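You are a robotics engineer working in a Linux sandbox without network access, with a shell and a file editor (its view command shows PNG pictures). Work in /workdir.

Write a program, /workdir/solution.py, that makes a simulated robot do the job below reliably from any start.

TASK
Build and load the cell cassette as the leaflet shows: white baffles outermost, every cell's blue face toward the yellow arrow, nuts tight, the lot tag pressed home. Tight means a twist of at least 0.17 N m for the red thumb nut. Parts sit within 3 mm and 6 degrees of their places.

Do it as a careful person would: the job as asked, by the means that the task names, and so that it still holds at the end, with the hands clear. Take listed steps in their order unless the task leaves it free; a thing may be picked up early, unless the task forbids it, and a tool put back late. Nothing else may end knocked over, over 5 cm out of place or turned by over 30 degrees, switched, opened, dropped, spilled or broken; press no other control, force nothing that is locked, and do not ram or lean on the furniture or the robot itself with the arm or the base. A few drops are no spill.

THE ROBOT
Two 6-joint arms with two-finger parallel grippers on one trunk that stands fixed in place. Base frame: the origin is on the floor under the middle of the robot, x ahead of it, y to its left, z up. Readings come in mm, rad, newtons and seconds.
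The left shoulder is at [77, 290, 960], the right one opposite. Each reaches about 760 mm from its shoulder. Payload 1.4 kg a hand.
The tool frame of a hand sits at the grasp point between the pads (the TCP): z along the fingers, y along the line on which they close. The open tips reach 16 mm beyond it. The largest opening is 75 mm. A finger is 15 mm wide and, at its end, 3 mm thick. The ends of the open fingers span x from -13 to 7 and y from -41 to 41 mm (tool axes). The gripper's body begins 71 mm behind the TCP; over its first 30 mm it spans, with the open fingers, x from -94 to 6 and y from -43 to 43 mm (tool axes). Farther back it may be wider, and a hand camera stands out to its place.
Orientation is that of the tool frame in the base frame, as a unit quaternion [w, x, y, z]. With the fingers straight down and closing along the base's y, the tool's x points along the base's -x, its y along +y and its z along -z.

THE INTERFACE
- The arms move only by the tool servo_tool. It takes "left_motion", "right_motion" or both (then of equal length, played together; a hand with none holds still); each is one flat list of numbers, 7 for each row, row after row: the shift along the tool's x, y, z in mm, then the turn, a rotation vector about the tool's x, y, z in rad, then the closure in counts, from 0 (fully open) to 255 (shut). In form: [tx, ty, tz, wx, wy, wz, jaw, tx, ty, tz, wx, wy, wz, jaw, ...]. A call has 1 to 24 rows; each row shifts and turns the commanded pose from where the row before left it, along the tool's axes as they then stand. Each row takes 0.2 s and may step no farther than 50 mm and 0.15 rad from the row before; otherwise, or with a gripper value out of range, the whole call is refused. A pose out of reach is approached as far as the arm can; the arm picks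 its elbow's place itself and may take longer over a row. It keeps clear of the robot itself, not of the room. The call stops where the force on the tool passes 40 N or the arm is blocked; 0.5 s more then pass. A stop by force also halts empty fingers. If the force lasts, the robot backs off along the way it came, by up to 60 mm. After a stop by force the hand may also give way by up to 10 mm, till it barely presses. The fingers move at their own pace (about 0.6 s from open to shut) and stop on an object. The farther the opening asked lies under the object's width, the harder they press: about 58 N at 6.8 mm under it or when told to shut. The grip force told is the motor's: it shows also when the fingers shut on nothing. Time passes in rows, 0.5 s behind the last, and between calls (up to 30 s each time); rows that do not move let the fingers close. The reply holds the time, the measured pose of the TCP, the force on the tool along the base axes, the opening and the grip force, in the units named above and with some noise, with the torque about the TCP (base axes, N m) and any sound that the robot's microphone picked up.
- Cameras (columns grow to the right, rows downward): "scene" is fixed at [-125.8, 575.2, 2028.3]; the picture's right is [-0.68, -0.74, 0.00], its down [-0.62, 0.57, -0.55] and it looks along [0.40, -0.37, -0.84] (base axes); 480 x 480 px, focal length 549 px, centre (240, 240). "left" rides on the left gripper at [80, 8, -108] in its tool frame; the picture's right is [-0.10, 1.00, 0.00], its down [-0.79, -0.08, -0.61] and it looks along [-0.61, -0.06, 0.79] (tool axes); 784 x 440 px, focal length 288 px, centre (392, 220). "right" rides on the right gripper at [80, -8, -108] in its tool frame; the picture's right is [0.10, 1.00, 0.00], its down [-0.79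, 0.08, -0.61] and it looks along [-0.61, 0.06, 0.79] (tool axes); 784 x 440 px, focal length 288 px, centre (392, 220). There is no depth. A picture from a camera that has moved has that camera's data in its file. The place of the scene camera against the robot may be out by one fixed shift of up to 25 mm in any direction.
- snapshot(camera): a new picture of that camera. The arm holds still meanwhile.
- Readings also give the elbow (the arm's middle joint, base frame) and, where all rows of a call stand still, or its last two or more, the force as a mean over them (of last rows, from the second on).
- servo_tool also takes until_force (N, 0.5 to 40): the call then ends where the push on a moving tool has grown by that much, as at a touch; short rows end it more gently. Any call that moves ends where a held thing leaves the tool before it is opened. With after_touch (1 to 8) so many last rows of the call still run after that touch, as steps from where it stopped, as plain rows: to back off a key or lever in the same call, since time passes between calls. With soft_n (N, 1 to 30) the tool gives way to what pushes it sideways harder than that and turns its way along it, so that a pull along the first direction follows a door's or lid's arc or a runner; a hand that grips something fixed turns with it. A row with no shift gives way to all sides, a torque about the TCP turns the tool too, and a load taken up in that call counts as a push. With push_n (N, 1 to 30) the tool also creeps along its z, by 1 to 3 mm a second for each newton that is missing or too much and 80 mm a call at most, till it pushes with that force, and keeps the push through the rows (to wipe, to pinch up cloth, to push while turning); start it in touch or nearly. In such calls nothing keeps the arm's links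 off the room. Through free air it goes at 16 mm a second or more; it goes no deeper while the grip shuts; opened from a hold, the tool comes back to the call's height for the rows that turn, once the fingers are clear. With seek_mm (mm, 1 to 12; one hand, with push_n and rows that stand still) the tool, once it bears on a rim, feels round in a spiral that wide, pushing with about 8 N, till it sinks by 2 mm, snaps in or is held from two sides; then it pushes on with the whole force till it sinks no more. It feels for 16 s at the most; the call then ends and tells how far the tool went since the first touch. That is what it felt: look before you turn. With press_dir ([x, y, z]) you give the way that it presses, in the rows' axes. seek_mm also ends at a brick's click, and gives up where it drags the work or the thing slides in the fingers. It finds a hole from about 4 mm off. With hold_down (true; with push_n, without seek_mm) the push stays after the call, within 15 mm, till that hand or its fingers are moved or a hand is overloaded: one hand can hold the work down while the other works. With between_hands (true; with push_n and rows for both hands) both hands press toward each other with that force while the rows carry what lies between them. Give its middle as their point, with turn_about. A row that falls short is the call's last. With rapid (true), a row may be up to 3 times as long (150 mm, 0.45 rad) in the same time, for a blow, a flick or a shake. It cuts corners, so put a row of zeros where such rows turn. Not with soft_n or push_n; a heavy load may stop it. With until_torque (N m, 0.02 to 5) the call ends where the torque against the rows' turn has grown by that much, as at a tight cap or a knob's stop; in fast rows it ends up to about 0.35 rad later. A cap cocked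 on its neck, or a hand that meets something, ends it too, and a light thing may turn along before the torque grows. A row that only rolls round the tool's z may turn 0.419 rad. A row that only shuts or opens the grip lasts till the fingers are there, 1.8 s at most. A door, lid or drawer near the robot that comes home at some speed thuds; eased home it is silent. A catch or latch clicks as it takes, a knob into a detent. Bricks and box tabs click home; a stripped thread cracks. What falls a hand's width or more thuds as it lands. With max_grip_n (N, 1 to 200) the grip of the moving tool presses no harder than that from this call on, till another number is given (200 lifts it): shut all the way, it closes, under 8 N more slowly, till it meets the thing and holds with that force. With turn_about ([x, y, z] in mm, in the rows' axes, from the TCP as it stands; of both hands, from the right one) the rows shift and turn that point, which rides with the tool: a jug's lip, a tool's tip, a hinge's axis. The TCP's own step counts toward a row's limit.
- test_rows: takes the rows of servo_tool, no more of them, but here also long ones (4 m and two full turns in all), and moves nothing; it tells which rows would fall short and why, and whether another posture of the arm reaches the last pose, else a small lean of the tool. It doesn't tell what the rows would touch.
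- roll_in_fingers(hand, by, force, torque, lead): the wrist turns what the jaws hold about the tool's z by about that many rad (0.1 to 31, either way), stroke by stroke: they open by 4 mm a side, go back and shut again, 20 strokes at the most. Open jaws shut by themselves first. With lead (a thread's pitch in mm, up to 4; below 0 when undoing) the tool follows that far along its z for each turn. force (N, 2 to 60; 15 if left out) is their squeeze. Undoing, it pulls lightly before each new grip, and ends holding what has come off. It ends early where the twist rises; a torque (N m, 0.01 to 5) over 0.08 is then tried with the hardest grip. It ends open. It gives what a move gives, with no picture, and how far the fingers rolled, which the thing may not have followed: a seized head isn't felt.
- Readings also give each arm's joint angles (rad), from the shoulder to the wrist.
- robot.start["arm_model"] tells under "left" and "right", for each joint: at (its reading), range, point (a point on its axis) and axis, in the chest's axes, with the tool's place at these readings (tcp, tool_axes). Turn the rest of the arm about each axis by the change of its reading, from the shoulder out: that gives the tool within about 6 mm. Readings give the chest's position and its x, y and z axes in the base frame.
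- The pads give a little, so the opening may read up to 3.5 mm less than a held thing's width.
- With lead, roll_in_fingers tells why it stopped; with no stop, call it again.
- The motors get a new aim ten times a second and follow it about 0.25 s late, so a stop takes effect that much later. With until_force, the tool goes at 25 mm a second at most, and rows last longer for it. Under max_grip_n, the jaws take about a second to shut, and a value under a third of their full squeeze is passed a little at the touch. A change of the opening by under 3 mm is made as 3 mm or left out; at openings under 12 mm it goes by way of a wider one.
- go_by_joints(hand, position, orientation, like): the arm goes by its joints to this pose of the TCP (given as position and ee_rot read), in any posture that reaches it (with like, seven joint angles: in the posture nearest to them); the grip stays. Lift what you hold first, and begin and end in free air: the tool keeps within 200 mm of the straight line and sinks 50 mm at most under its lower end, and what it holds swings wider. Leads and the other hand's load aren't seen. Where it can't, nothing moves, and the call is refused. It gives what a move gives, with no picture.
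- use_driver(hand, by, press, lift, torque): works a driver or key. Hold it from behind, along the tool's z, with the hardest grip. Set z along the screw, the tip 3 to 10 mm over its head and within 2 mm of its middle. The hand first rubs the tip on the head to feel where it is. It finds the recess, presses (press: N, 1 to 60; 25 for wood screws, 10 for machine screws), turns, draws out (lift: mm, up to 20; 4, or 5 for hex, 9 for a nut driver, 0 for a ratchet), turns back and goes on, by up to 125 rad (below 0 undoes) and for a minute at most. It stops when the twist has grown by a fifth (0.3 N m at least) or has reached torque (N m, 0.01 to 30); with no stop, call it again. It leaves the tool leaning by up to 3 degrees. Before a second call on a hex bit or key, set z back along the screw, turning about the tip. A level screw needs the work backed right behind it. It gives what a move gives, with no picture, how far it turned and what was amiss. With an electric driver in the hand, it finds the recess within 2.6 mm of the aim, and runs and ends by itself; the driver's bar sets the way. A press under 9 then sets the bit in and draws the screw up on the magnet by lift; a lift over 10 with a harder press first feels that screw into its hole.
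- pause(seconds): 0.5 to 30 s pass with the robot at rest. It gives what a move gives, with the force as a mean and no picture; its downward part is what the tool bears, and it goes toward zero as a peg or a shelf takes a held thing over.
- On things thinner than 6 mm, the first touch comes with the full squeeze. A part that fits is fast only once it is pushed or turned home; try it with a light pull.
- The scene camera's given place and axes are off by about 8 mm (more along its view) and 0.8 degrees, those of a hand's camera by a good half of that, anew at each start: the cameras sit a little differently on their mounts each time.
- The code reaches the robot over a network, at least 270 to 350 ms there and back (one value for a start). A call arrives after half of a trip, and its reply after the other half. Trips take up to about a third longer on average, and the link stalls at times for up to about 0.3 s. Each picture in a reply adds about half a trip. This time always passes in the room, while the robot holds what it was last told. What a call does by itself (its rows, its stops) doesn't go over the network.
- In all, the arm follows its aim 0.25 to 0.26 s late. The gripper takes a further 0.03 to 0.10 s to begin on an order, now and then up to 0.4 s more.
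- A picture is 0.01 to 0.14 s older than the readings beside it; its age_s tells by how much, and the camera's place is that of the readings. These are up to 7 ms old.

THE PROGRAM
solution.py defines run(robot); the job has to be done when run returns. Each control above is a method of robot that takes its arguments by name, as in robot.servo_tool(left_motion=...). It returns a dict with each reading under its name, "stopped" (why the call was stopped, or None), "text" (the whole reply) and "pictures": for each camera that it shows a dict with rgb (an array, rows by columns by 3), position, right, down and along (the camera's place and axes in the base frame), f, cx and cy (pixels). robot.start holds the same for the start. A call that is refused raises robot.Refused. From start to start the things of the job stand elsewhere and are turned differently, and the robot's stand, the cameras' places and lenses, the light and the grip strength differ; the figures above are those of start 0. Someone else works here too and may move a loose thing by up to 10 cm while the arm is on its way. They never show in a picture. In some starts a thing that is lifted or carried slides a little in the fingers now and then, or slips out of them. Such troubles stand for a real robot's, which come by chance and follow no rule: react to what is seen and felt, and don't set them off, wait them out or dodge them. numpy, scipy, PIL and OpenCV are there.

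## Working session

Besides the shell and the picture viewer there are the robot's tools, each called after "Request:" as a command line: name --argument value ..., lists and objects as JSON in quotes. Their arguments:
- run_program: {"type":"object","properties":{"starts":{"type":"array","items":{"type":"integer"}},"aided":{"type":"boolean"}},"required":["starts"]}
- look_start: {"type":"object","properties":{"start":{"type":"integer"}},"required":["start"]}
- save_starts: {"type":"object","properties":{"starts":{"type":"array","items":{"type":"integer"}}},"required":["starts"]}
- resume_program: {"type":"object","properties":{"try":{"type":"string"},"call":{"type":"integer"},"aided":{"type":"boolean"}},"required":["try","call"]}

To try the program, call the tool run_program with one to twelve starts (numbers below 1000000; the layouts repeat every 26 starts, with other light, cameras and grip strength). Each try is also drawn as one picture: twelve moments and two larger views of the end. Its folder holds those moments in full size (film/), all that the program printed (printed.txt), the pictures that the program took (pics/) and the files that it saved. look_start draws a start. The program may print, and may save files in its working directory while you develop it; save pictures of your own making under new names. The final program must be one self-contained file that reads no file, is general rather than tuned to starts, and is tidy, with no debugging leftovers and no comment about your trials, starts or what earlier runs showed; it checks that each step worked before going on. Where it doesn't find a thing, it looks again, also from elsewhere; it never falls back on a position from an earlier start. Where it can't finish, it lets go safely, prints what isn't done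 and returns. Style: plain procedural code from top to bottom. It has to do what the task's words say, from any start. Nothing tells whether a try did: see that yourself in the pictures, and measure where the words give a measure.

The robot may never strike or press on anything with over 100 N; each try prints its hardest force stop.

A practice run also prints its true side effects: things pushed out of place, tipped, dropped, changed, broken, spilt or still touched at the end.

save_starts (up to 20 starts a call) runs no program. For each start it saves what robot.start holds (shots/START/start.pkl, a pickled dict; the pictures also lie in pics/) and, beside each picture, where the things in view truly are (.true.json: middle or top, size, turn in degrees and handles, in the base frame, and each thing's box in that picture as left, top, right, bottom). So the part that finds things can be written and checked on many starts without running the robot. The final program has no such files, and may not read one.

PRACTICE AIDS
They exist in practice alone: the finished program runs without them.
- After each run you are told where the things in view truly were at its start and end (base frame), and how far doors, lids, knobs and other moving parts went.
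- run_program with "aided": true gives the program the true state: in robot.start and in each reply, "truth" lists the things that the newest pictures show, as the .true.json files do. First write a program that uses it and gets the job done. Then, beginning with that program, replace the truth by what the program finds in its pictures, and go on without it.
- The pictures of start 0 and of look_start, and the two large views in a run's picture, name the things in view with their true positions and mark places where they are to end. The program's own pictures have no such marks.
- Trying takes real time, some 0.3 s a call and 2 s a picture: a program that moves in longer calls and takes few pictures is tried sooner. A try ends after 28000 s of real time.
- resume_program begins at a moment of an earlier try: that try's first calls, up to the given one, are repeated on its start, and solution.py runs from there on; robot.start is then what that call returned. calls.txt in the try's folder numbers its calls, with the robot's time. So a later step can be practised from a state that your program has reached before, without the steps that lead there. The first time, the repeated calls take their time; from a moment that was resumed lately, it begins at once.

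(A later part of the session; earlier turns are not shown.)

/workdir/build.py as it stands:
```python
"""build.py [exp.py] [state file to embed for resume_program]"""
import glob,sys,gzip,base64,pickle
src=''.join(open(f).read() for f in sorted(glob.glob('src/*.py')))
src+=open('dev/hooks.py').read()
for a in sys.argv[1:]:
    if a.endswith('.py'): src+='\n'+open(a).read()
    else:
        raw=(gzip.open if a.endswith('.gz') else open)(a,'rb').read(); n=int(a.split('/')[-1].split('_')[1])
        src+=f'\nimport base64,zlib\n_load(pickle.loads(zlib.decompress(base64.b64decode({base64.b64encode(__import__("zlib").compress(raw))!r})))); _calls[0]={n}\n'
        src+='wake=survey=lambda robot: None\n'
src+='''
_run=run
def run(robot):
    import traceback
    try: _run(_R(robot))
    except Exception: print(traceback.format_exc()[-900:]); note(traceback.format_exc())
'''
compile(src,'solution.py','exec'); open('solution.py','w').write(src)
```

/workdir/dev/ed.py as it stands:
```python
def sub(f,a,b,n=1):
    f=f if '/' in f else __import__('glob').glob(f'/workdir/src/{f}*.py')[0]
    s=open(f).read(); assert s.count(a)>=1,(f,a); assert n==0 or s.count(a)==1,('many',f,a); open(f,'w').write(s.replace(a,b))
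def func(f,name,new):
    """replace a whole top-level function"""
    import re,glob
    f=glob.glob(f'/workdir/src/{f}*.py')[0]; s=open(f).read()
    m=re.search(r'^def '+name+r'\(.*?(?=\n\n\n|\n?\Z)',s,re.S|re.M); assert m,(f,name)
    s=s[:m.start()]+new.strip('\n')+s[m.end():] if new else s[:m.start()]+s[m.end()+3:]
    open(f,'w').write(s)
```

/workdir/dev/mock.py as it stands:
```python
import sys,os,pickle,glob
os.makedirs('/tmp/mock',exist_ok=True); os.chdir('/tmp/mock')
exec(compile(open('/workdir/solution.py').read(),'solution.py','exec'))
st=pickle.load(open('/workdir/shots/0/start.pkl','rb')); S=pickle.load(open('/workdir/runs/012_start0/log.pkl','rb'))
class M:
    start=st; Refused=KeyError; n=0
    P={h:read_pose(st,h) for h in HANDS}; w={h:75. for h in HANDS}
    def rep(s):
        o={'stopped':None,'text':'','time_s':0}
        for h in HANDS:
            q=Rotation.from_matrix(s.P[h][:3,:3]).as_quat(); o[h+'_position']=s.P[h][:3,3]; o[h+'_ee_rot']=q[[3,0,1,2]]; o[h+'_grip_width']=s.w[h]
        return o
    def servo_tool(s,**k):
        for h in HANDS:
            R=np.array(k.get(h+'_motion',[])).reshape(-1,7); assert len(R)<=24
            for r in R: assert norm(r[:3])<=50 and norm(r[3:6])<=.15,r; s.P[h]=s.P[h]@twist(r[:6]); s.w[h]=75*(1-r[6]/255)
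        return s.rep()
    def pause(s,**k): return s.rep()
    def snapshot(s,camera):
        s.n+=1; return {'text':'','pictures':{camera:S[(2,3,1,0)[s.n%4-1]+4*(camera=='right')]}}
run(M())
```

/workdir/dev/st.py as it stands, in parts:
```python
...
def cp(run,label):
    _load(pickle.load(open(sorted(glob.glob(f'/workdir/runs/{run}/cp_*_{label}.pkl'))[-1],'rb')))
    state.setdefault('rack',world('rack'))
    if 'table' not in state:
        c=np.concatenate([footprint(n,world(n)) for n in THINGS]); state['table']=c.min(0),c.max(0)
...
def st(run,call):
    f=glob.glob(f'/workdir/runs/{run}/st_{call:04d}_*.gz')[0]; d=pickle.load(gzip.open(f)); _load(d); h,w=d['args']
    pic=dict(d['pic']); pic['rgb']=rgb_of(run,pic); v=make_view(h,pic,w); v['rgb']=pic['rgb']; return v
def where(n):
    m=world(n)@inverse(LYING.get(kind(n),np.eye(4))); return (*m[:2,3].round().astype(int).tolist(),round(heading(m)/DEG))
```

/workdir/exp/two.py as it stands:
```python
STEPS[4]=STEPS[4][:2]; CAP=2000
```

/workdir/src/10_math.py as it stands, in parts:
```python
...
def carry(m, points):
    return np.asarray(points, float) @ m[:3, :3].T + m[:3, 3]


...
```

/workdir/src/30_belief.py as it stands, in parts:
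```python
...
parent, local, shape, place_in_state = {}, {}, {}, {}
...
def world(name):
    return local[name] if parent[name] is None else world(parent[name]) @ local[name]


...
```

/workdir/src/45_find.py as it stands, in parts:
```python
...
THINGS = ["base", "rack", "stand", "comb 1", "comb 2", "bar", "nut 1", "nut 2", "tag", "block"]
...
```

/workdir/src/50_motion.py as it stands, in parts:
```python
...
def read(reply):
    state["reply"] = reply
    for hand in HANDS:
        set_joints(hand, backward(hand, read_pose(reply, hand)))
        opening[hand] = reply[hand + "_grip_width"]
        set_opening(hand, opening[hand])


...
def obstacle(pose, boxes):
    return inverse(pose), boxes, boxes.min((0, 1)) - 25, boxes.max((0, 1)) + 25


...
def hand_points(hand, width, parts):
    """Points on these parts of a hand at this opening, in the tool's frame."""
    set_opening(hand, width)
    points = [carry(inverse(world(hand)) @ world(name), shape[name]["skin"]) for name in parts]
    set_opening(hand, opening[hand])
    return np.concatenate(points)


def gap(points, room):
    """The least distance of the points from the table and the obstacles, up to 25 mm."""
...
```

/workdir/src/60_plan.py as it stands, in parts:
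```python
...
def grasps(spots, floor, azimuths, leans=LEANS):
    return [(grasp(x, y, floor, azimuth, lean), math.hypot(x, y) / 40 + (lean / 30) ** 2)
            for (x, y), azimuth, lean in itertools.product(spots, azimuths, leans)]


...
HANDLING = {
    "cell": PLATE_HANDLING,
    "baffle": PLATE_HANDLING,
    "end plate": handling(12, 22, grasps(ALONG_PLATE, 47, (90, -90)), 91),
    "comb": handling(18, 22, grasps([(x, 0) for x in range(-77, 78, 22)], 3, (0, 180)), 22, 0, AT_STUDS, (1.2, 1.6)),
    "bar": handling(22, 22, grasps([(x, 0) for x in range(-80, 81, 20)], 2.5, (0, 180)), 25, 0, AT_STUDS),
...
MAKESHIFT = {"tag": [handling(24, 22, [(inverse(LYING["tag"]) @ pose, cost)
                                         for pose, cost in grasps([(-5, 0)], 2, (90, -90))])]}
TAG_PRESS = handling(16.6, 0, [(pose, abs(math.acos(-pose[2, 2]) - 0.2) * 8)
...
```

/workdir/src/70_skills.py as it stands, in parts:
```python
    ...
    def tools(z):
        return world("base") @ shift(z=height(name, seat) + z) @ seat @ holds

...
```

```bash
cd /workdir && export OMP_NUM_THREADS=1 OPENBLAS_NUM_THREADS=1 && cat > /tmp/t2.py <<'E'
exec(open('/workdir/dev/st.py').read())
cp('026_start4','survey')
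how=HANDLING['tag']; tools=world('tag')@how['grasps']
f=hand_points('left',how['jaws'],['left finger a','left finger b'])
for n in THINGS: print(n,where(n),[round(gap(carry(t,f)+(0,0,0),[obstacle(world(n),shape[n]['boxes'])]),1).item() for t in tools[[0,13,14,15,16,17]]])
print([carry(t,f)[:,2].min().round(1) for t in tools])
E
python /tmp/t2.py
```

```text
base (491, 117, -93) [2.3, 2.3, 2.3, 2.3, 2.3, 2.3]
rack (546, -160, -19) [2.3, 2.3, 2.3, 2.3, 2.3, 2.3]
stand (513, 462, 92) [0.0, 2.3, 2.3, 2.3, 2.3, 2.3]
comb 1 (530, 317, 0) [2.3, 2.3, 2.3, 2.3, 2.3, 2.3]
comb 2 (576, 368, 2) [2.3, 2.3, 2.3, 2.3, 2.3, 2.3]
bar (365, 137, -91) [2.3, 2.3, 2.3, 2.3, 2.3, 2.3]
nut 1 (339, -169, -172) [2.3, 2.3, 2.3, 2.3, 2.3, 2.3]
nut 2 (682, 79, -162) [2.3, 2.3, 2.3, 2.3, 2.3, 2.3]
tag (533, 544, -116) [2.3, 2.3, 2.3, 2.3, 2.3, 2.3]
block (389, 425, -90) [2.3, 2.3, 2.3, 2.3, 2.3, 2.3]
[np.float64(742.3), np.float64(742.3), np.float64(742.3), np.float64(742.3), np.float64(742.3), np.float64(742.3), np.float64(742.3), np.float64(742.3), np.float64(742.3), np.float64(742.3), np.float64(742.3), np.float64(742.3), np.float64(742.3), np.float64(742.3), np.float64(742.3), np.float64(742.3), np.float64(742.3), np.float64(742.3)]
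```

```bash
cd /workdir && export OMP_NUM_THREADS=1 OPENBLAS_NUM_THREADS=1 && python - <<'E'
exec(open('dev/ed.py').read())
sub('60',"grasps([(-5, 0)], 2, (90, -90))","grasps([(-5, 0)], 2.6, (90, -90))")
E
python build.py exp/two.py && python dev/plansim.py 015_start4 && timeout 100 python dev/mock.py | tail -5
```

```text
015_start4 OK 26 s: aside tag (537, 540, -116)->(337, -57, 133) | aside nut 2 (681, 73, -17)->(362, 521, 6) | aside comb 2 (578, 364, 2)->(449, 336, -11) | aside bar (364, 135, 89)->(477, 341, 177) | DRAG base (491, 113, -94)->(427, 90, -77) by end plate 1 left [6]
Trying again: no grip on tag
Trying again: no grip on tag
Trying again: no grip on tag
Giving up: too many attempts
Not done: tag, end plate 1, end plate 2, comb 1, comb 2, baffle 1, baffle 2, cell 1, cell 2, bar, nut 1, nut 2
```

Request:
run_program --starts '[0,4,7,6,1,2,3,15,16,17,18,19]' --aided true

```text
start 0: the program ran to its end; ended at 1254 s after 538 calls; force stops 0; side effects: none; picture: runs/027_start0/film.png
truly, at the start (base frame, mm): cassette base middle [483.0, 70.0, 790.0], turned -96.0 degrees; end plate middle [465.0, 427.0, 781.0], turned -92.0 degrees; side comb middle [423.0, 285.0, 747.0], turned 8.0 degrees; end plate middle [463.0, 373.0, 781.0], turned -92.0 degrees; side comb middle [532.0, 502.0, 747.0], turned -168.0 degrees; baffle plate middle [587.0, -232.0, 780.0], turned -89.0 degrees; half-cut solar cell middle [433.0, -236.0, 780.0], turned -89.0 degrees; half-cut solar cell middle [455.0, -235.0, 780.0], turned -89.0 degrees; half-cut solar cell middle [477.0, -235.0, 780.0], turned -89.0 degrees; half-cut solar cell middle [499.0, -234.0, 780.0], turned -89.0 degrees; half-cut solar cell middle [521.0, -234.0, 780.0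], turned -89.0 degrees; half-cut solar cell middle [543.0, -233.0, 780.0], turned -89.0 degrees; half-cut solar cell middle [565.0, -233.0, 780.0], turned -89.0 degrees; baffle plate middle [609.0, -232.0, 780.0], turned -89.0 degrees; locking bar middle [285.0, -7.0, 745.0], turned -87.0 degrees; red thumb nut middle [323.0, -318.0, 747.0], turned -87.0 degrees
truly, at the end (base frame, mm): cassette base middle [482.0, 70.0, 790.0], turned -96.0 degrees; end plate middle [468.0, -57.0, 783.0], turned -97.0 degrees; side comb middle [415.0, 64.0, 801.0], turned -96.0 degrees; end plate middle [493.0, 170.0, 783.0], turned -96.0 degrees; side comb middle [547.0, 50.0, 801.0], turned 84.0 degrees; baffle plate middle [587.0, -232.0, 780.0], turned -89.0 degrees; half-cut solar cell middle [433.0, -236.0, 780.0], turned -89.0 degrees; half-cut solar cell middle [455.0, -235.0, 780.0], turned -89.0 degrees; half-cut solar cell middle [477.0, -235.0, 780.0], turned -89.0 degrees; half-cut solar cell middle [499.0, -234.0, 780.0], turned -89.0 degrees; half-cut solar cell middle [521.0, -234.0, 780.0], turned -89.0 degrees; half-cut solar cell middle [543.0, -233.0, 780.0], turned -89.0 degrees; half-cut solar cell middle [565.0, -233.0, 780.0], turned -89.0 degrees; baffle plate middle [609.0, -232.0, 780.0], turned -89.0 degrees; locking bar middle [285.0, -7.0, 745.0], turned -87.0 degrees; red thumb nut middle [323.0, -318.0, 747.0], turned -87.0 degrees
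Trying again: tag is not where it was
Trying again: stopped in row 6 (left hand): the held thing left the tool; the commanded pose is now the measured one
Trying again: stopped in row 5 (left hand): the held thing left the tool; the commanded pose is now the measured one
Trying again: out of reach
Trying again: out of reach
Trying again: out of reach
Trying again: out of reach
Trying again: out of reach
Trying again: out of reach
Trying again: out of reach
Trying again: out of reach
Trying again: out of reach
Trying again: out of reach
Trying again: out of reach
Giving up: too many attempts
Not done: baffle 1, baffle 2, cell 1, cell 2, bar, nut 1, nut 2

start 4: the program ran to its end; ended at 578 s after 249 calls; force stops 0; side effects: none; picture: runs/027_start4/film.png
truly, at the start (base frame, mm): cassette base middle [492.0, 126.0, 790.0], turned -93.0 degrees; end plate middle [512.0, 484.0, 781.0], turned -88.0 degrees; side comb middle [530.0, 313.0, 747.0], turned 0.0 degrees; end plate middle [514.0, 430.0, 781.0], turned -88.0 degrees; side comb middle [576.0, 363.0, 747.0], turned 2.0 degrees; baffle plate middle [608.0, -185.0, 780.0], turned -109.0 degrees; half-cut solar cell middle [462.0, -136.0, 780.0], turned -109.0 degrees; half-cut solar cell middle [483.0, -143.0, 780.0], turned -109.0 degrees; half-cut solar cell middle [504.0, -150.0, 780.0], turned -109.0 degrees; half-cut solar cell middle [525.0, -157.0, 780.0], turned -109.0 degrees; half-cut solar cell middle [545.0, -164.0, 780.0], turned -109.0 degrees; half-cut solar cell middle [566.0, -171.0, 780.0], turned -109.0 degrees; half-cut solar cell middle [587.0, -178.0, 780.0], turned -109.0 degrees; baffle plate middle [629.0, -192.0, 780.0], turned -109.0 degrees;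 locking bar middle [365.0, 133.0, 745.0], turned -91.0 degrees; red thumb nut middle [339.0, -173.0, 747.0], turned -101.0 degrees
truly, at the end (base frame, mm): cassette base middle [493.0, 124.0, 790.0], turned -93.0 degrees; end plate middle [486.0, -2.0, 783.0], turned -94.0 degrees; side comb middle [426.0, 116.0, 801.0], turned -93.0 degrees; end plate middle [499.0, 225.0, 783.0], turned -94.0 degrees; side comb middle [456.0, 321.0, 747.0], turned -11.0 degrees; baffle plate middle [608.0, -185.0, 780.0], turned -109.0 degrees; half-cut solar cell middle [462.0, -136.0, 780.0], turned -109.0 degrees; half-cut solar cell middle [483.0, -143.0, 780.0], turned -109.0 degrees; half-cut solar cell middle [504.0, -150.0, 780.0], turned -109.0 degrees; half-cut solar cell middle [525.0, -157.0, 780.0], turned -109.0 degrees; half-cut solar cell middle [545.0, -164.0, 780.0], turned -109.0 degrees; half-cut solar cell middle [566.0, -171.0, 780.0], turned -109.0 degrees; half-cut solar cell middle [587.0, -178.0, 780.0], turned -109.0 degrees; baffle plate middle [629.0, -192.0, 780.0], turned -109.0 degrees; locking bar middle [365.0, 133.0, 745.0], turned -91.0 degrees; red thumb nut middle [339.0, -173.0, 747.0], turned -101.0 degrees
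Trying again: out of reach
Trying again: out of reach
Trying again: out of reach
Trying again: out of reach
Trying again: out of reach
Trying again: out of reach
Trying again: out of reach
Trying again: out of reach
Giving up: too many attempts
Not done: comb 1, baffle 1, baffle 2, cell 1, cell 2, bar, nut 1, nut 2

start 7: the program ran to its end; ended at 451 s after 195 calls; force stops 0; side effects: cs tag is still touched; picture: runs/027_start7/film.png
truly, at the start (base frame, mm): cassette base middle [439.0, 101.0, 790.0], turned -84.0 degrees; end plate middle [529.0, 486.0, 781.0], turned -85.0 degrees; side comb middle [495.0, 307.0, 747.0], turned 0.0 degrees; end plate middle [534.0, 432.0, 781.0], turned -85.0 degrees; side comb middle [454.0, 350.0, 747.0], turned 1.0 degrees; baffle plate middle [567.0, -202.0, 780.0], turned -96.0 degrees; half-cut solar cell middle [414.0, -185.0, 780.0], turned -96.0 degrees; half-cut solar cell middle [435.0, -187.0, 780.0], turned -96.0 degrees; half-cut solar cell middle [457.0, -190.0, 780.0], turned -96.0 degrees; half-cut solar cell middle [479.0, -192.0, 780.0], turned -96.0 degrees; half-cut solar cell middle [501.0, -195.0, 780.0], turned -96.0 degrees; half-cut solar cell middle [523.0, -197.0, 780.0], turned -96.0 degrees; half-cut solar cell middle [545.0, -200.0, 780.0], turned -96.0 degrees; baffle plate middle [588.0, -204.0, 780.0], turned -96.0 degrees; locking bar middle [289.0, 99.0, 745.0], turned -94.0 degrees; red thumb nut middle [301.0, -208.0, 747.0], turned -78.0 degrees
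truly, at the end (base frame, mm): cassette base middle [440.0, 100.0, 790.0], turned -84.0 degrees; end plate middle [529.0, 486.0, 781.0], turned -85.0 degrees; side comb middle [495.0, 307.0, 747.0], turned 0.0 degrees; end plate middle [534.0, 432.0, 781.0], turned -85.0 degrees; side comb middle [454.0, 350.0, 747.0], turned 1.0 degrees; baffle plate middle [567.0, -202.0, 780.0], turned -96.0 degrees; half-cut solar cell middle [414.0, -185.0, 780.0], turned -96.0 degrees; half-cut solar cell middle [435.0, -187.0, 780.0], turned -96.0 degrees; half-cut solar cell middle [457.0, -190.0, 780.0], turned -96.0 degrees; half-cut solar cell middle [479.0, -192.0, 780.0], turned -96.0 degrees; half-cut solar cell middle [501.0, -195.0, 780.0], turned -96.0 degrees; half-cut solar cell middle [523.0, -197.0, 780.0], turned -96.0 degrees; half-cut solar cell middle [545.0, -200.0, 780.0], turned -96.0 degrees; baffle plate middle [588.0, -204.0, 780.0], turned -96.0 degrees; locking bar middle [289.0, 99.0, 745.0], turned -94.0 degrees; red thumb nut middle [301.0, -208.0, 747.0], turned -78.0 degrees
e "solution.py", line 1724, in set_down
    travel(robot, hand, ABOVE @ spot @ inverse(local[name]))
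    ~~~~~~^^^^^^^^^^^^^^^^^^^^^^^^^^^^^^^^^^^^^^^^^^^^^^^^^^
  File "solution.py", line 1177, in travel
    follow(robot, hand, route(hand, end))
    ~~~~~~^^^^^^^^^^^^^^^^^^^^^^^^^^^^^^^
  File "solution.py", line 1018, in follow
    send(robot, hand, [led(hand, q) for q in np.transpose(rows)])
    ~~~~^^^^^^^^^^^^^^^^^^^^^^^^^^^^^^^^^^^^^^^^^^^^^^^^^^^^^^^^^
  File "solution.py", line 987, in send
    read(robot.servo_tool(**{hand + "_motion": rows[first:first + 24 * 7]}, **options))
         ~~~~~~~~~~~~~~~~^^^^^^^^^^^^^^^^^^^^^^^^^^^^^^^^^^^^^^^^^^^^^^^^^^^^^^^^^^^^^
  File "solution.py", line 2272, in f
    if o.get('time_s',0)>min(CAP,_last[0]+STEPCAP): raise SystemError('dev cap')
                                                    ^^^^^^^^^^^^^^^^^^^^^^^^^^^^
SystemError: dev cap

start 6: the program ran to its end; ended at 1297 s after 552 calls; force stops 0; side effects: cs tag is still touched; picture: runs/027_start6/film.png
truly, at the start (base frame, mm): cassette base middle [419.0, -31.0, 790.0], turned -109.0 degrees; end plate middle [452.0, 371.0, 781.0], turned -104.0 degrees; side comb middle [408.0, 197.0, 747.0], turned -2.0 degrees; end plate middle [439.0, 318.0, 781.0], turned -104.0 degrees; side comb middle [383.0, 259.0, 747.0], turned 1.0 degrees; baffle plate middle [511.0, -294.0, 780.0], turned -78.0 degrees; half-cut solar cell middle [360.0, -327.0, 780.0], turned -78.0 degrees; half-cut solar cell middle [382.0, -323.0, 780.0], turned -78.0 degrees; half-cut solar cell middle [403.0, -318.0, 780.0], turned -78.0 degrees; half-cut solar cell middle [425.0, -313.0, 780.0], turned -78.0 degrees; half-cut solar cell middle [446.0, -308.0, 780.0], turned -78.0 degrees; half-cut solar cell middle [468.0, -304.0, 780.0], turned -78.0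 degrees; half-cut solar cell middle [489.0, -299.0, 780.0], turned -78.0 degrees; baffle plate middle [532.0, -290.0, 780.0], turned -78.0 degrees; locking bar middle [249.0, 29.0, 745.0], turned -85.0 degrees; red thumb nut middle [284.0, -234.0, 747.0], turned 176.0 degrees
truly, at the end (base frame, mm): cassette base middle [419.0, -32.0, 790.0], turned -109.0 degrees; end plate middle [452.0, 371.0, 781.0], turned -104.0 degrees; side comb middle [408.0, 197.0, 747.0], turned -2.0 degrees; end plate middle [439.0, 318.0, 781.0], turned -104.0 degrees; side comb middle [383.0, 259.0, 747.0], turned 1.0 degrees; baffle plate middle [511.0, -294.0, 780.0], turned -78.0 degrees; half-cut solar cell middle [360.0, -327.0, 780.0], turned -78.0 degrees; half-cut solar cell middle [382.0, -323.0, 780.0], turned -78.0 degrees; half-cut solar cell middle [403.0, -318.0, 780.0], turned -78.0 degrees; half-cut solar cell middle [425.0, -313.0, 780.0], turned -78.0 degrees; half-cut solar cell middle [446.0, -308.0, 780.0], turned -78.0 degrees; half-cut solar cell middle [468.0, -304.0, 780.0], turned -78.0 degrees; half-cut solar cell middle [489.0, -299.0, 780.0], turned -78.0 degrees; baffle plate middle [532.0, -290.0, 780.0], turned -78.0 degrees; locking bar middle [249.0, 29.0, 745.0], turned -85.0 degrees; red thumb nut middle [284.0, -234.0, 747.0], turned 176.0 degrees
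Trying again: no grip on tag
y", line 1786, in lower
    jiggle(robot, hand, name, seat, sizes.pop())
    ~~~~~~^^^^^^^^^^^^^^^^^^^^^^^^^^^^^^^^^^^^^^
  File "solution.py", line 1765, in jiggle
    follow(robot, hand, joints_for(hand, np.array(poses)), 5)
    ~~~~~~^^^^^^^^^^^^^^^^^^^^^^^^^^^^^^^^^^^^^^^^^^^^^^^^^^^
  File "solution.py", line 1018, in follow
    send(robot, hand, [led(hand, q) for q in np.transpose(rows)])
    ~~~~^^^^^^^^^^^^^^^^^^^^^^^^^^^^^^^^^^^^^^^^^^^^^^^^^^^^^^^^^
  File "solution.py", line 987, in send
    read(robot.servo_tool(**{hand + "_motion": rows[first:first + 24 * 7]}, **options))
         ~~~~~~~~~~~~~~~~^^^^^^^^^^^^^^^^^^^^^^^^^^^^^^^^^^^^^^^^^^^^^^^^^^^^^^^^^^^^^
  File "solution.py", line 2272, in f
    if o.get('time_s',0)>min(CAP,_last[0]+STEPCAP): raise SystemError('dev cap')
                                                    ^^^^^^^^^^^^^^^^^^^^^^^^^^^^
SystemError: dev cap

start 1: the program ran to its end; ended at 1516 s after 648 calls; force stops 0; side effects: none; picture: runs/027_start1/film.png
truly, at the start (base frame, mm): cassette base middle [460.0, -27.0, 790.0], turned -88.0 degrees; end plate middle [486.0, 321.0, 781.0], turned -85.0 degrees; side comb middle [433.0, 149.0, 747.0], turned 3.0 degrees; end plate middle [491.0, 268.0, 781.0], turned -85.0 degrees; side comb middle [468.0, 203.0, 747.0], turned -3.0 degrees; baffle plate middle [551.0, -284.0, 780.0], turned -83.0 degrees; half-cut solar cell middle [398.0, -303.0, 780.0], turned -83.0 degrees; half-cut solar cell middle [420.0, -300.0, 780.0], turned -83.0 degrees; half-cut solar cell middle [442.0, -298.0, 780.0], turned -83.0 degrees; half-cut solar cell middle [464.0, -295.0, 780.0], turned -83.0 degrees; half-cut solar cell middle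 [486.0, -292.0, 780.0], turned -83.0 degrees; half-cut solar cell middle [507.0, -289.0, 780.0], turned -83.0 degrees; half-cut solar cell middle [529.0, -286.0, 780.0], turned -83.0 degrees; baffle plate middle [573.0, -281.0, 780.0], turned -83.0 degrees; locking bar middle [308.0, -42.0, 745.0], turned -92.0 degrees; red thumb nut middle [321.0, -206.0, 747.0], turned -70.0 degrees
truly, at the end (base frame, mm): cassette base middle [458.0, -27.0, 790.0], turned -88.0 degrees; end plate middle [462.0, -155.0, 783.0], turned -88.0 degrees; side comb middle [525.0, -37.0, 801.0], turned 92.0 degrees; end plate middle [455.0, 74.0, 783.0], turned -88.0 degrees; side comb middle [392.0, -41.0, 801.0], turned -88.0 degrees; baffle plate middle [457.0, 48.0, 782.0], turned 2.0 degrees; half-cut solar cell middle [401.0, -303.0, 780.0], turned -83.0 degrees; half-cut solar cell middle [421.0, -300.0, 780.0], turned -83.0 degrees; half-cut solar cell middle [442.0, -298.0, 780.0], turned -83.0 degrees; half-cut solar cell middle [460.0, -40.0, 782.0], turned -178.0 degrees; half-cut solar cell middle [459.0, -62.0, 782.0], turned -178.0 degrees; half-cut solar cell middle [508.0, -289.0, 780.0], turned -83.0 degrees; half-cut solar cell middle [530.0, -286.0, 780.0], turned -83.0 degrees; baffle plate middle [462.0, -128.0, 782.0], turned -178.0 degrees; locking bar middle [459.0, -41.0, 821.0], turned -88.0 degrees; red thumb nut middle [462.0, -154.0, 833.0], turned -126.0 degrees
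Trying again: no grip on nut 1
Trying again: no grip on nut 1
Trying again: no grip on nut 1
Trying again: stopped in row 21 (right hand): the held thing left the tool; the commanded pose is now the measured one
))
    ~~~~~^^^^^^^^^^^^^^^^^^^^^^^^^^^^^^^^^^^^^^^^^^
  File "solution.py", line 1027, in slide
    follow(robot, hand, straight(hand, true_tool(hand, meant[hand]) @ local[hand], pose), pace)
    ~~~~~~^^^^^^^^^^^^^^^^^^^^^^^^^^^^^^^^^^^^^^^^^^^^^^^^^^^^^^^^^^^^^^^^^^^^^^^^^^^^^^^^^^^^^
  File "solution.py", line 1018, in follow
    send(robot, hand, [led(hand, q) for q in np.transpose(rows)])
    ~~~~^^^^^^^^^^^^^^^^^^^^^^^^^^^^^^^^^^^^^^^^^^^^^^^^^^^^^^^^^
  File "solution.py", line 987, in send
    read(robot.servo_tool(**{hand + "_motion": rows[first:first + 24 * 7]}, **options))
         ~~~~~~~~~~~~~~~~^^^^^^^^^^^^^^^^^^^^^^^^^^^^^^^^^^^^^^^^^^^^^^^^^^^^^^^^^^^^^
  File "solution.py", line 2272, in f
    if o.get('time_s',0)>min(CAP,_last[0]+STEPCAP): raise SystemError('dev cap')
                                                    ^^^^^^^^^^^^^^^^^^^^^^^^^^^^
SystemError: dev cap

start 2: the program ran to its end; ended at 458 s after 196 calls; force stops 0; side effects: cs tag is still touched; picture: runs/027_start2/film.png
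truly, at the start (base frame, mm): cassette base middle [498.0, 40.0, 790.0], turned 96.0 degrees; end plate middle [532.0, 411.0, 781.0], turned -86.0 degrees; side comb middle [551.0, 242.0, 747.0], turned -171.0 degrees; end plate middle [536.0, 357.0, 781.0], turned -86.0 degrees; side comb middle [510.0, 299.0, 747.0], turned 0.0 degrees; baffle plate middle [596.0, -237.0, 780.0], turned -86.0 degrees; half-cut solar cell middle [442.0, -247.0, 780.0], turned -86.0 degrees; half-cut solar cell middle [464.0, -245.0, 780.0], turned -86.0 degrees; half-cut solar cell middle [486.0, -244.0, 780.0], turned -86.0 degrees; half-cut solar cell middle [508.0, -243.0, 780.0], turned -86.0 degrees; half-cut solar cell middle [530.0, -241.0, 780.0], turned -86.0 degrees; half-cut solar cell middle [552.0, -240.0, 780.0], turned -86.0 degrees; half-cut solar cell middle [574.0, -238.0, 780.0], turned -86.0 degrees; baffle plate middle [618.0, -235.0, 780.0], turned -86.0 degrees; locking bar middle [351.0, 130.0, 745.0], turned -91.0 degrees; red thumb nut middle [383.0, -175.0, 747.0], turned 92.0 degrees
truly, at the end (base frame, mm): cassette base middle [497.0, 38.0, 790.0], turned 95.0 degrees; end plate middle [532.0, 411.0, 781.0], turned -86.0 degrees; side comb middle [551.0, 242.0, 747.0], turned -171.0 degrees; end plate middle [536.0, 357.0, 781.0], turned -86.0 degrees; side comb middle [510.0, 299.0, 747.0], turned 0.0 degrees; baffle plate middle [596.0, -237.0, 780.0], turned -86.0 degrees; half-cut solar cell middle [442.0, -247.0, 780.0], turned -86.0 degrees; half-cut solar cell middle [464.0, -245.0, 780.0], turned -86.0 degrees; half-cut solar cell middle [486.0, -244.0, 780.0], turned -86.0 degrees; half-cut solar cell middle [508.0, -243.0, 780.0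], turned -86.0 degrees; half-cut solar cell middle [530.0, -241.0, 780.0], turned -86.0 degrees; half-cut solar cell middle [552.0, -240.0, 780.0], turned -86.0 degrees; half-cut solar cell middle [574.0, -238.0, 780.0], turned -86.0 degrees; baffle plate middle [618.0, -235.0, 780.0], turned -86.0 degrees; red thumb nut middle [383.0, -175.0, 747.0], turned 92.0 degrees; yellow lot tag middle [323.0, 414.0, 768.0], turned -177.0 degrees
e "solution.py", line 1724, in set_down
    travel(robot, hand, ABOVE @ spot @ inverse(local[name]))
    ~~~~~~^^^^^^^^^^^^^^^^^^^^^^^^^^^^^^^^^^^^^^^^^^^^^^^^^^
  File "solution.py", line 1177, in travel
    follow(robot, hand, route(hand, end))
    ~~~~~~^^^^^^^^^^^^^^^^^^^^^^^^^^^^^^^
  File "solution.py", line 1018, in follow
    send(robot, hand, [led(hand, q) for q in np.transpose(rows)])
    ~~~~^^^^^^^^^^^^^^^^^^^^^^^^^^^^^^^^^^^^^^^^^^^^^^^^^^^^^^^^^
  File "solution.py", line 987, in send
    read(robot.servo_tool(**{hand + "_motion": rows[first:first + 24 * 7]}, **options))
         ~~~~~~~~~~~~~~~~^^^^^^^^^^^^^^^^^^^^^^^^^^^^^^^^^^^^^^^^^^^^^^^^^^^^^^^^^^^^^
  File "solution.py", line 2272, in f
    if o.get('time_s',0)>min(CAP,_last[0]+STEPCAP): raise SystemError('dev cap')
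                                                    ^^^^^^^^^^^^^^^^^^^^^^^^^^^^
SystemError: dev cap

start 3: the program ran to its end; ended at 1192 s after 478 calls; force stops 0; side effects: none; picture: runs/027_start3/film.png
truly, at the start (base frame, mm): cassette base middle [470.0, 71.0, 790.0], turned -80.0 degrees; end plate middle [619.0, 489.0, 781.0], turned -92.0 degrees; side comb middle [510.0, 291.0, 747.0], turned 1.0 degrees; end plate middle [617.0, 435.0, 781.0], turned -92.0 degrees; side comb middle [574.0, 355.0, 747.0], turned 6.0 degrees; baffle plate middle [603.0, -219.0, 780.0], turned -98.0 degrees; half-cut solar cell middle [451.0, -198.0, 780.0], turned -98.0 degrees; half-cut solar cell middle [473.0, -201.0, 780.0], turned -98.0 degrees; half-cut solar cell middle [494.0, -204.0, 780.0], turned -98.0 degrees; half-cut solar cell middle [516.0, -207.0, 780.0], turned -98.0 degrees; half-cut solar cell middle [538.0, -210.0, 780.0], turned -98.0 degrees; half-cut solar cell middle [560.0, -213.0, 780.0], turned -98.0 degrees; half-cut solar cell middle [582.0, -216.0, 780.0], turned -98.0 degrees; baffle plate middle [625.0, -222.0, 780.0], turned -98.0 degrees; locking bar middle [317.0, 347.0, 745.0], turned -85.0 degrees; red thumb nut middle [369.0, -268.0, 747.0], turned -137.0 degrees
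truly, at the end (base frame, mm): cassette base middle [421.0, 64.0, 790.0], turned -106.0 degrees; end plate middle [448.0, 161.0, 783.0], turned -105.0 degrees; side comb middle [481.0, 32.0, 801.0], turned 75.0 degrees; end plate middle [387.0, -59.0, 783.0], turned -106.0 degrees; side comb middle [353.0, 68.0, 801.0], turned -105.0 degrees; baffle plate middle [605.0, -218.0, 780.0], turned -98.0 degrees; half-cut solar cell middle [455.0, -194.0, 780.0], turned -98.0 degrees; half-cut solar cell middle [475.0, -200.0, 780.0], turned -98.0 degrees; half-cut solar cell middle [496.0, -203.0, 780.0], turned -98.0 degrees; half-cut solar cell middle [518.0, -206.0, 780.0], turned -98.0 degrees; half-cut solar cell middle [540.0, -209.0, 780.0], turned -98.0 degrees; half-cut solar cell middle [562.0, -212.0, 780.0], turned -98.0 degrees; half-cut solar cell middle [584.0, -215.0, 780.0], turned -98.0 degrees; baffle plate middle [627.0, -221.0, 780.0], turned -98.0 degrees; locking bar middle [317.0, 347.0, 745.0], turned -85.0 degrees; red thumb nut middle [314.0, -110.0, 747.0], turned -90.0 degrees
Trying again: no grip on nut 1
Trying again: no grip on nut 1
Trying again: no grip on nut 2
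Trying again: no grip on nut 1
Trying again: no grip on nut 1
Trying again: no grip on nut 2
Trying again: no grip on nut 2
Trying again: no grip on nut 2
Trying again: rack is not where it was
Trying again: rack is not where it was
Giving up: too many attempts
Not done: baffle 1, baffle 2, cell 1, cell 2, bar, nut 1, nut 2

start 15: the program ran to its end; ended at 452 s after 195 calls; force stops 0; side effects: cs tag is still touched; picture: runs/027_start15/film.png
truly, at the start (base frame, mm): cassette base middle [549.0, 159.0, 790.0], turned -73.0 degrees; end plate middle [505.0, 476.0, 781.0], turned -83.0 degrees; side comb middle [497.0, 568.0, 747.0], turned 165.0 degrees; end plate middle [512.0, 422.0, 781.0], turned -83.0 degrees; side comb middle [526.0, 367.0, 747.0], turned -3.0 degrees; baffle plate middle [619.0, -159.0, 780.0], turned -93.0 degrees; half-cut solar cell middle [465.0, -152.0, 780.0], turned -93.0 degrees; half-cut solar cell middle [487.0, -153.0, 780.0], turned -93.0 degrees; half-cut solar cell middle [509.0, -154.0, 780.0], turned -93.0 degrees; half-cut solar cell middle [531.0, -155.0, 780.0], turned -93.0 degrees; half-cut solar cell middle [553.0, -156.0, 780.0], turned -93.0 degrees; half-cut solar cell middle [575.0, -157.0, 780.0], turned -93.0 degrees; half-cut solar cell middle [597.0, -158.0, 780.0], turned -93.0 degrees; baffle plate middle [641.0, -160.0, 780.0], turned -93.0 degrees; locking bar middle [368.0, 53.0, 745.0], turned -94.0 degrees; red thumb nut middle [494.0, -47.0, 747.0], turned -51.0 degrees
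truly, at the end (base frame, mm): cassette base middle [549.0, 159.0, 790.0], turned -73.0 degrees; end plate middle [505.0, 476.0, 781.0], turned -83.0 degrees; side comb middle [497.0, 568.0, 747.0], turned 165.0 degrees; end plate middle [512.0, 422.0, 781.0], turned -83.0 degrees; side comb middle [526.0, 367.0, 747.0], turned -3.0 degrees; baffle plate middle [619.0, -159.0, 780.0], turned -93.0 degrees; half-cut solar cell middle [465.0, -152.0, 780.0], turned -93.0 degrees; half-cut solar cell middle [487.0, -153.0, 780.0], turned -93.0 degrees; half-cut solar cell middle [509.0, -154.0, 780.0], turned -93.0 degrees; half-cut solar cell middle [531.0, -155.0, 780.0], turned -93.0 degrees; half-cut solar cell middle [553.0, -156.0, 780.0], turned -93.0 degrees; half-cut solar cell middle [575.0, -157.0, 780.0], turned -93.0 degrees; half-cut solar cell middle [597.0, -158.0, 780.0], turned -93.0 degrees; baffle plate middle [641.0, -160.0, 780.0], turned -93.0 degrees; locking bar middle [382.0, 54.0, 745.0], turned -87.0 degrees; red thumb nut middle [494.0, -47.0, 747.0], turned -51.0 degrees
^^^^^^^^^^^^^^^^^^^^^^^^^^^^^^^^^^^
  File "solution.py", line 1726, in set_down
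    arrive(robot, hand, shift(z=10) @ spot @ inverse(local[name]), 1.5, 2)
    ~~~~~~^^^^^^^^^^^^^^^^^^^^^^^^^^^^^^^^^^^^^^^^^^^^^^^^^^^^^^^^^^^^^^^^
  File "solution.py", line 1049, in arrive
    send(robot, hand, back + [led(hand, end - run_up * k) for k in (1, 0.7, 0.4, 0.15, 0, 0)])
    ~~~~^^^^^^^^^^^^^^^^^^^^^^^^^^^^^^^^^^^^^^^^^^^^^^^^^^^^^^^^^^^^^^^^^^^^^^^^^^^^^^^^^^^^^^
  File "solution.py", line 987, in send
    read(robot.servo_tool(**{hand + "_motion": rows[first:first + 24 * 7]}, **options))
         ~~~~~~~~~~~~~~~~^^^^^^^^^^^^^^^^^^^^^^^^^^^^^^^^^^^^^^^^^^^^^^^^^^^^^^^^^^^^^
  File "solution.py", line 2272, in f
    if o.get('time_s',0)>min(CAP,_last[0]+STEPCAP): raise SystemError('dev cap')
                                                    ^^^^^^^^^^^^^^^^^^^^^^^^^^^^
SystemError: dev cap

start 16: the program ran to its end; ended at 417 s after 136 calls; force stops 0; side effects: none; picture: runs/027_start16/film.png
truly, at the start (base frame, mm): cassette base middle [583.0, -40.0, 790.0], turned 84.0 degrees; end plate middle [668.0, 283.0, 781.0], turned -77.0 degrees; side comb middle [573.0, 152.0, 747.0], turned 2.0 degrees; end plate middle [680.0, 230.0, 781.0], turned -77.0 degrees; side comb middle [557.0, 403.0, 747.0], turned -9.0 degrees; baffle plate middle [585.0, -304.0, 780.0], turned -54.0 degrees; half-cut solar cell middle [461.0, -395.0, 780.0], turned -54.0 degrees; half-cut solar cell middle [479.0, -382.0, 780.0], turned -54.0 degrees; half-cut solar cell middle [497.0, -369.0, 780.0], turned -54.0 degrees; half-cut solar cell middle [514.0, -356.0, 780.0], turned -54.0 degrees; half-cut solar cell middle [532.0, -343.0, 780.0], turned -54.0 degrees; half-cut solar cell middle [550.0, -330.0, 780.0], turned -54.0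 degrees; half-cut solar cell middle [568.0, -317.0, 780.0], turned -54.0 degrees; baffle plate middle [603.0, -291.0, 780.0], turned -54.0 degrees; locking bar middle [439.0, -28.0, 745.0], turned 84.0 degrees; red thumb nut middle [391.0, -191.0, 747.0], turned 20.0 degrees
truly, at the end (base frame, mm): cassette base middle [583.0, -40.0, 790.0], turned 84.0 degrees; end plate middle [668.0, 283.0, 781.0], turned -77.0 degrees; side comb middle [492.0, 350.0, 747.0], turned -3.0 degrees; end plate middle [680.0, 230.0, 781.0], turned -77.0 degrees; side comb middle [557.0, 403.0, 747.0], turned -9.0 degrees; baffle plate middle [585.0, -304.0, 780.0], turned -54.0 degrees; half-cut solar cell middle [461.0, -395.0, 780.0], turned -54.0 degrees; half-cut solar cell middle [479.0, -382.0, 780.0], turned -54.0 degrees; half-cut solar cell middle [497.0, -369.0, 780.0], turned -54.0 degrees; half-cut solar cell middle [514.0, -356.0, 780.0], turned -54.0 degrees; half-cut solar cell middle [532.0, -343.0, 780.0], turned -54.0 degrees; half-cut solar cell middle [550.0, -330.0, 780.0], turned -54.0 degrees; half-cut solar cell middle [568.0, -317.0, 780.0], turned -54.0 degrees; baffle plate middle [603.0, -291.0, 780.0], turned -54.0 degrees; locking bar middle [462.0, 44.0, 745.0], turned 98.0 degrees; red thumb nut middle [391.0, -191.0, 747.0], turned 20.0 degrees
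Trying again: no place for bar
Trying again: no place for bar
Trying again: no place for bar
Trying again: stopped in row 12 (left hand): the held thing left the tool; the commanded pose is now the measured one
Trying again: no grip on tag
Trying again: no grip on tag
Trying again: no grip on tag
Giving up: too many attempts
Not done: tag, end plate 1, end plate 2, comb 1, comb 2, baffle 1, baffle 2, cell 1, cell 2, bar, nut 1, nut 2

start 17: the program ran to its end; ended at 554 s after 203 calls; force stops 0; side effects: none; picture: runs/027_start17/film.png
truly, at the start (base frame, mm): cassette base middle [483.0, 75.0, 790.0], turned 92.0 degrees; end plate middle [483.0, 449.0, 781.0], turned -71.0 degrees; side comb middle [390.0, 259.0, 747.0], turned -1.0 degrees; end plate middle [500.0, 398.0, 781.0], turned -71.0 degrees; side comb middle [453.0, 329.0, 747.0], turned 180.0 degrees; baffle plate middle [536.0, -170.0, 780.0], turned -90.0 degrees; half-cut solar cell middle [382.0, -170.0, 780.0], turned -90.0 degrees; half-cut solar cell middle [404.0, -170.0, 780.0], turned -90.0 degrees; half-cut solar cell middle [426.0, -170.0, 780.0], turned -90.0 degrees; half-cut solar cell middle [448.0, -170.0, 780.0], turned -90.0 degrees; half-cut solar cell middle [470.0, -170.0, 780.0], turned -90.0 degrees; half-cut solar cell middle [492.0, -170.0, 780.0], turned -90.0 degrees; half-cut solar cell middle [514.0, -170.0, 780.0], turned -90.0 degrees; baffle plate middle [558.0, -170.0, 780.0], turned -90.0 degrees; locking bar middle [338.0, 47.0, 745.0], turned -92.0 degrees; red thumb nut middle [296.0, -135.0, 747.0], turned 35.0 degrees
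truly, at the end (base frame, mm): cassette base middle [399.0, 71.0, 797.0], turned 89.0 degrees; end plate middle [483.0, 449.0, 781.0], turned -71.0 degrees; side comb middle [390.0, 262.0, 747.0], turned -2.0 degrees; end plate middle [500.0, 398.0, 781.0], turned -71.0 degrees; side comb middle [453.0, 329.0, 747.0], turned 180.0 degrees; baffle plate middle [536.0, -170.0, 780.0], turned -90.0 degrees; half-cut solar cell middle [382.0, -170.0, 780.0], turned -90.0 degrees; half-cut solar cell middle [404.0, -170.0, 780.0], turned -90.0 degrees; half-cut solar cell middle [426.0, -170.0, 780.0], turned -90.0 degrees; half-cut solar cell middle [448.0, -170.0, 780.0], turned -90.0 degrees; half-cut solar cell middle [470.0, -170.0, 780.0], turned -90.0 degrees; half-cut solar cell middle [492.0, -170.0, 780.0], turned -90.0 degrees; half-cut solar cell middle [514.0, -170.0, 780.0], turned -90.0 degrees; baffle plate middle [558.0, -170.0, 780.0], turned -90.0 degrees; locking bar middle [338.0, 47.0, 745.0], turned -92.0 degrees; red thumb nut middle [296.0, -135.0, 747.0], turned 35.0 degrees
Trying again: stopped in row 9 (left hand): the arm was blocked; the commanded pose is now the measured one
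Trying again: base is not where it was
Giving up: too many attempts
Not done: tag, end plate 1, end plate 2, comb 1, comb 2, baffle 1, baffle 2, cell 1, cell 2, bar, nut 1, nut 2

start 18: the program ran to its end; ended at 2002 s after 944 calls; force stops 0; side effects: cs cell0 is still touched; picture: runs/027_start18/film.png
truly, at the start (base frame, mm): cassette base middle [503.0, -82.0, 790.0], turned 82.0 degrees; end plate middle [527.0, 332.0, 781.0], turned -59.0 degrees; side comb middle [454.0, 134.0, 747.0], turned 4.0 degrees; end plate middle [555.0, 286.0, 781.0], turned -59.0 degrees; side comb middle [583.0, 196.0, 747.0], turned -8.0 degrees; baffle plate middle [455.0, -338.0, 780.0], turned -68.0 degrees; half-cut solar cell middle [313.0, -396.0, 780.0], turned -68.0 degrees; half-cut solar cell middle [333.0, -388.0, 780.0], turned -68.0 degrees; half-cut solar cell middle [354.0, -379.0, 780.0], turned -68.0 degrees; half-cut solar cell middle [374.0, -371.0, 780.0], turned -68.0 degrees; half-cut solar cell middle [394.0, -363.0, 780.0], turned -68.0 degrees; half-cut solar cell middle [415.0, -354.0, 780.0], turned -68.0 degrees; half-cut solar cell middle [435.0, -346.0, 780.0], turned -68.0 degrees; baffle plate middle [476.0, -330.0, 780.0], turned -68.0 degrees; locking bar middle [307.0, -51.0, 745.0], turned -87.0 degrees; red thumb nut middle [362.0, -220.0, 747.0], turned 53.0 degrees
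truly, at the end (base frame, mm): cassette base middle [453.0, -23.0, 790.0], turned 74.0 degrees; end plate middle [427.0, -121.0, 783.0], turned -106.0 degrees; side comb middle [392.0, 7.0, 801.0], turned -105.0 degrees; end plate middle [487.0, 100.0, 783.0], turned -105.0 degrees; side comb middle [521.0, -29.0, 801.0], turned 75.0 degrees; baffle plate middle [432.0, -96.0, 782.0], turned -16.0 degrees; half-cut solar cell middle [311.0, -396.0, 808.0], turned -68.0 degrees; half-cut solar cell middle [333.0, -388.0, 780.0], turned -68.0 degrees; half-cut solar cell middle [353.0, -379.0, 780.0], turned -68.0 degrees; half-cut solar cell middle [374.0, -371.0, 780.0], turned -68.0 degrees; half-cut solar cell middle [394.0, -363.0, 780.0], turned -68.0 degrees; half-cut solar cell middle [414.0, -355.0, 780.0], turned -68.0 degrees; half-cut solar cell middle [435.0, -346.0, 780.0], turned -68.0 degrees; baffle plate middle [481.0, 74.0, 782.0], turned -16.0 degrees; locking bar middle [339.0, 98.0, 745.0], turned -111.0 degrees; red thumb nut middle [561.0, -301.0, 747.0], turned 101.0 degrees
    ~~~~~^^^^^^^^^^^^^^^^^^^^^^^^^^^^^^^^^^^^^^^^^^^^^
  File "solution.py", line 1027, in slide
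    follow(robot, hand, straight(hand, true_tool(hand, meant[hand]) @ local[hand], pose), pace)
    ~~~~~~^^^^^^^^^^^^^^^^^^^^^^^^^^^^^^^^^^^^^^^^^^^^^^^^^^^^^^^^^^^^^^^^^^^^^^^^^^^^^^^^^^^^^
  File "solution.py", line 1018, in follow
    send(robot, hand, [led(hand, q) for q in np.transpose(rows)])
    ~~~~^^^^^^^^^^^^^^^^^^^^^^^^^^^^^^^^^^^^^^^^^^^^^^^^^^^^^^^^^
  File "solution.py", line 987, in send
    read(robot.servo_tool(**{hand + "_motion": rows[first:first + 24 * 7]}, **options))
         ~~~~~~~~~~~~~~~~^^^^^^^^^^^^^^^^^^^^^^^^^^^^^^^^^^^^^^^^^^^^^^^^^^^^^^^^^^^^^
  File "solution.py", line 2272, in f
    if o.get('time_s',0)>min(CAP,_last[0]+STEPCAP): raise SystemError('dev cap')
                                                    ^^^^^^^^^^^^^^^^^^^^^^^^^^^^
SystemError: dev cap

start 19: the program ran to its end; ended at 494 s after 167 calls; force stops 0; side effects: none; picture: runs/027_start19/film.png
truly, at the start (base frame, mm): cassette base middle [539.0, -56.0, 790.0], turned -88.0 degrees; end plate middle [512.0, 348.0, 781.0], turned -69.0 degrees; side comb middle [519.0, 221.0, 747.0], turned -2.0 degrees; end plate middle [531.0, 297.0, 781.0], turned -69.0 degrees; side comb middle [564.0, 162.0, 747.0], turned 180.0 degrees; baffle plate middle [576.0, -307.0, 780.0], turned -82.0 degrees; half-cut solar cell middle [423.0, -328.0, 780.0], turned -82.0 degrees; half-cut solar cell middle [445.0, -325.0, 780.0], turned -82.0 degrees; half-cut solar cell middle [467.0, -322.0, 780.0], turned -82.0 degrees; half-cut solar cell middle [489.0, -319.0, 780.0], turned -82.0 degrees; half-cut solar cell middle [510.0, -316.0, 780.0], turned -82.0 degrees; half-cut solar cell middle [532.0, -313.0, 780.0], turned -82.0 degrees; half-cut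 solar cell middle [554.0, -310.0, 780.0], turned -82.0 degrees; baffle plate middle [597.0, -304.0, 780.0], turned -82.0 degrees; locking bar middle [380.0, 46.0, 745.0], turned -102.0 degrees; red thumb nut middle [396.0, -113.0, 747.0], turned -9.0 degrees
truly, at the end (base frame, mm): cassette base middle [538.0, -56.0, 790.0], turned -88.0 degrees; end plate middle [512.0, 348.0, 781.0], turned -69.0 degrees; side comb middle [519.0, 221.0, 747.0], turned -2.0 degrees; end plate middle [531.0, 297.0, 781.0], turned -69.0 degrees; side comb middle [564.0, 162.0, 747.0], turned 180.0 degrees; baffle plate middle [576.0, -307.0, 780.0], turned -82.0 degrees; half-cut solar cell middle [423.0, -328.0, 780.0], turned -82.0 degrees; half-cut solar cell middle [445.0, -325.0, 780.0], turned -82.0 degrees; half-cut solar cell middle [467.0, -322.0, 780.0], turned -82.0 degrees; half-cut solar cell middle [489.0, -319.0, 780.0], turned -82.0 degrees; half-cut solar cell middle [510.0, -316.0, 780.0], turned -82.0 degrees; half-cut solar cell middle [532.0, -313.0, 780.0], turned -82.0 degrees; half-cut solar cell middle [554.0, -310.0, 780.0], turned -82.0 degrees; baffle plate middle [597.0, -304.0, 780.0], turned -82.0 degrees; locking bar middle [380.0, 46.0, 745.0], turned -102.0 degrees; red thumb nut middle [396.0, -113.0, 747.0], turned -9.0 degrees
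Trying again: stopped in row 4 (left hand): the held thing left the tool; the commanded pose is now the measured one
Trying again: tag is not where it was
Trying again: no place for bar
Trying again: tag is not where it was
Giving up: too many attempts
Not done: tag, end plate 1, end plate 2, comb 1, comb 2, baffle 1, baffle 2, cell 1, cell 2, bar, nut 1, nut 2
```

```bash
cd /workdir; for d in runs/027_*; do echo $d $(grep -c . $d/log.txt) $(grep CHECKPOINT $d/log.txt | tail -1); done
```

```text
runs/027_start0 1717 536 1243.0 CHECKPOINT baffle 1 wall 1798 cpu 231
runs/027_start1 1481 540 1183.3 CHECKPOINT nut 1 wall 1682 cpu 205
runs/027_start15 775 43 121.9 CHECKPOINT tag wall 294 cpu 50
runs/027_start16 630 135 410.9 CHECKPOINT tag wall 662 cpu 140
runs/027_start17 1192 201 546.2 CHECKPOINT tag wall 911 cpu 182
runs/027_start18 2431 934 1977.9 CHECKPOINT baffle 2 wall 2643 cpu 274
runs/027_start19 1209 166 489.2 CHECKPOINT tag wall 768 cpu 150
runs/027_start2 851 43 126.2 CHECKPOINT tag wall 316 cpu 54
runs/027_start3 1512 476 1183.8 CHECKPOINT baffle 1 wall 1530 cpu 309
runs/027_start4 864 247 566.8 CHECKPOINT comb 1 wall 882 cpu 122
runs/027_start6 2370 408 960.7 CHECKPOINT tag wall 1358 cpu 216
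runs/027_start7 885 44 119.8 CHECKPOINT tag wall 294 cpu 44
```

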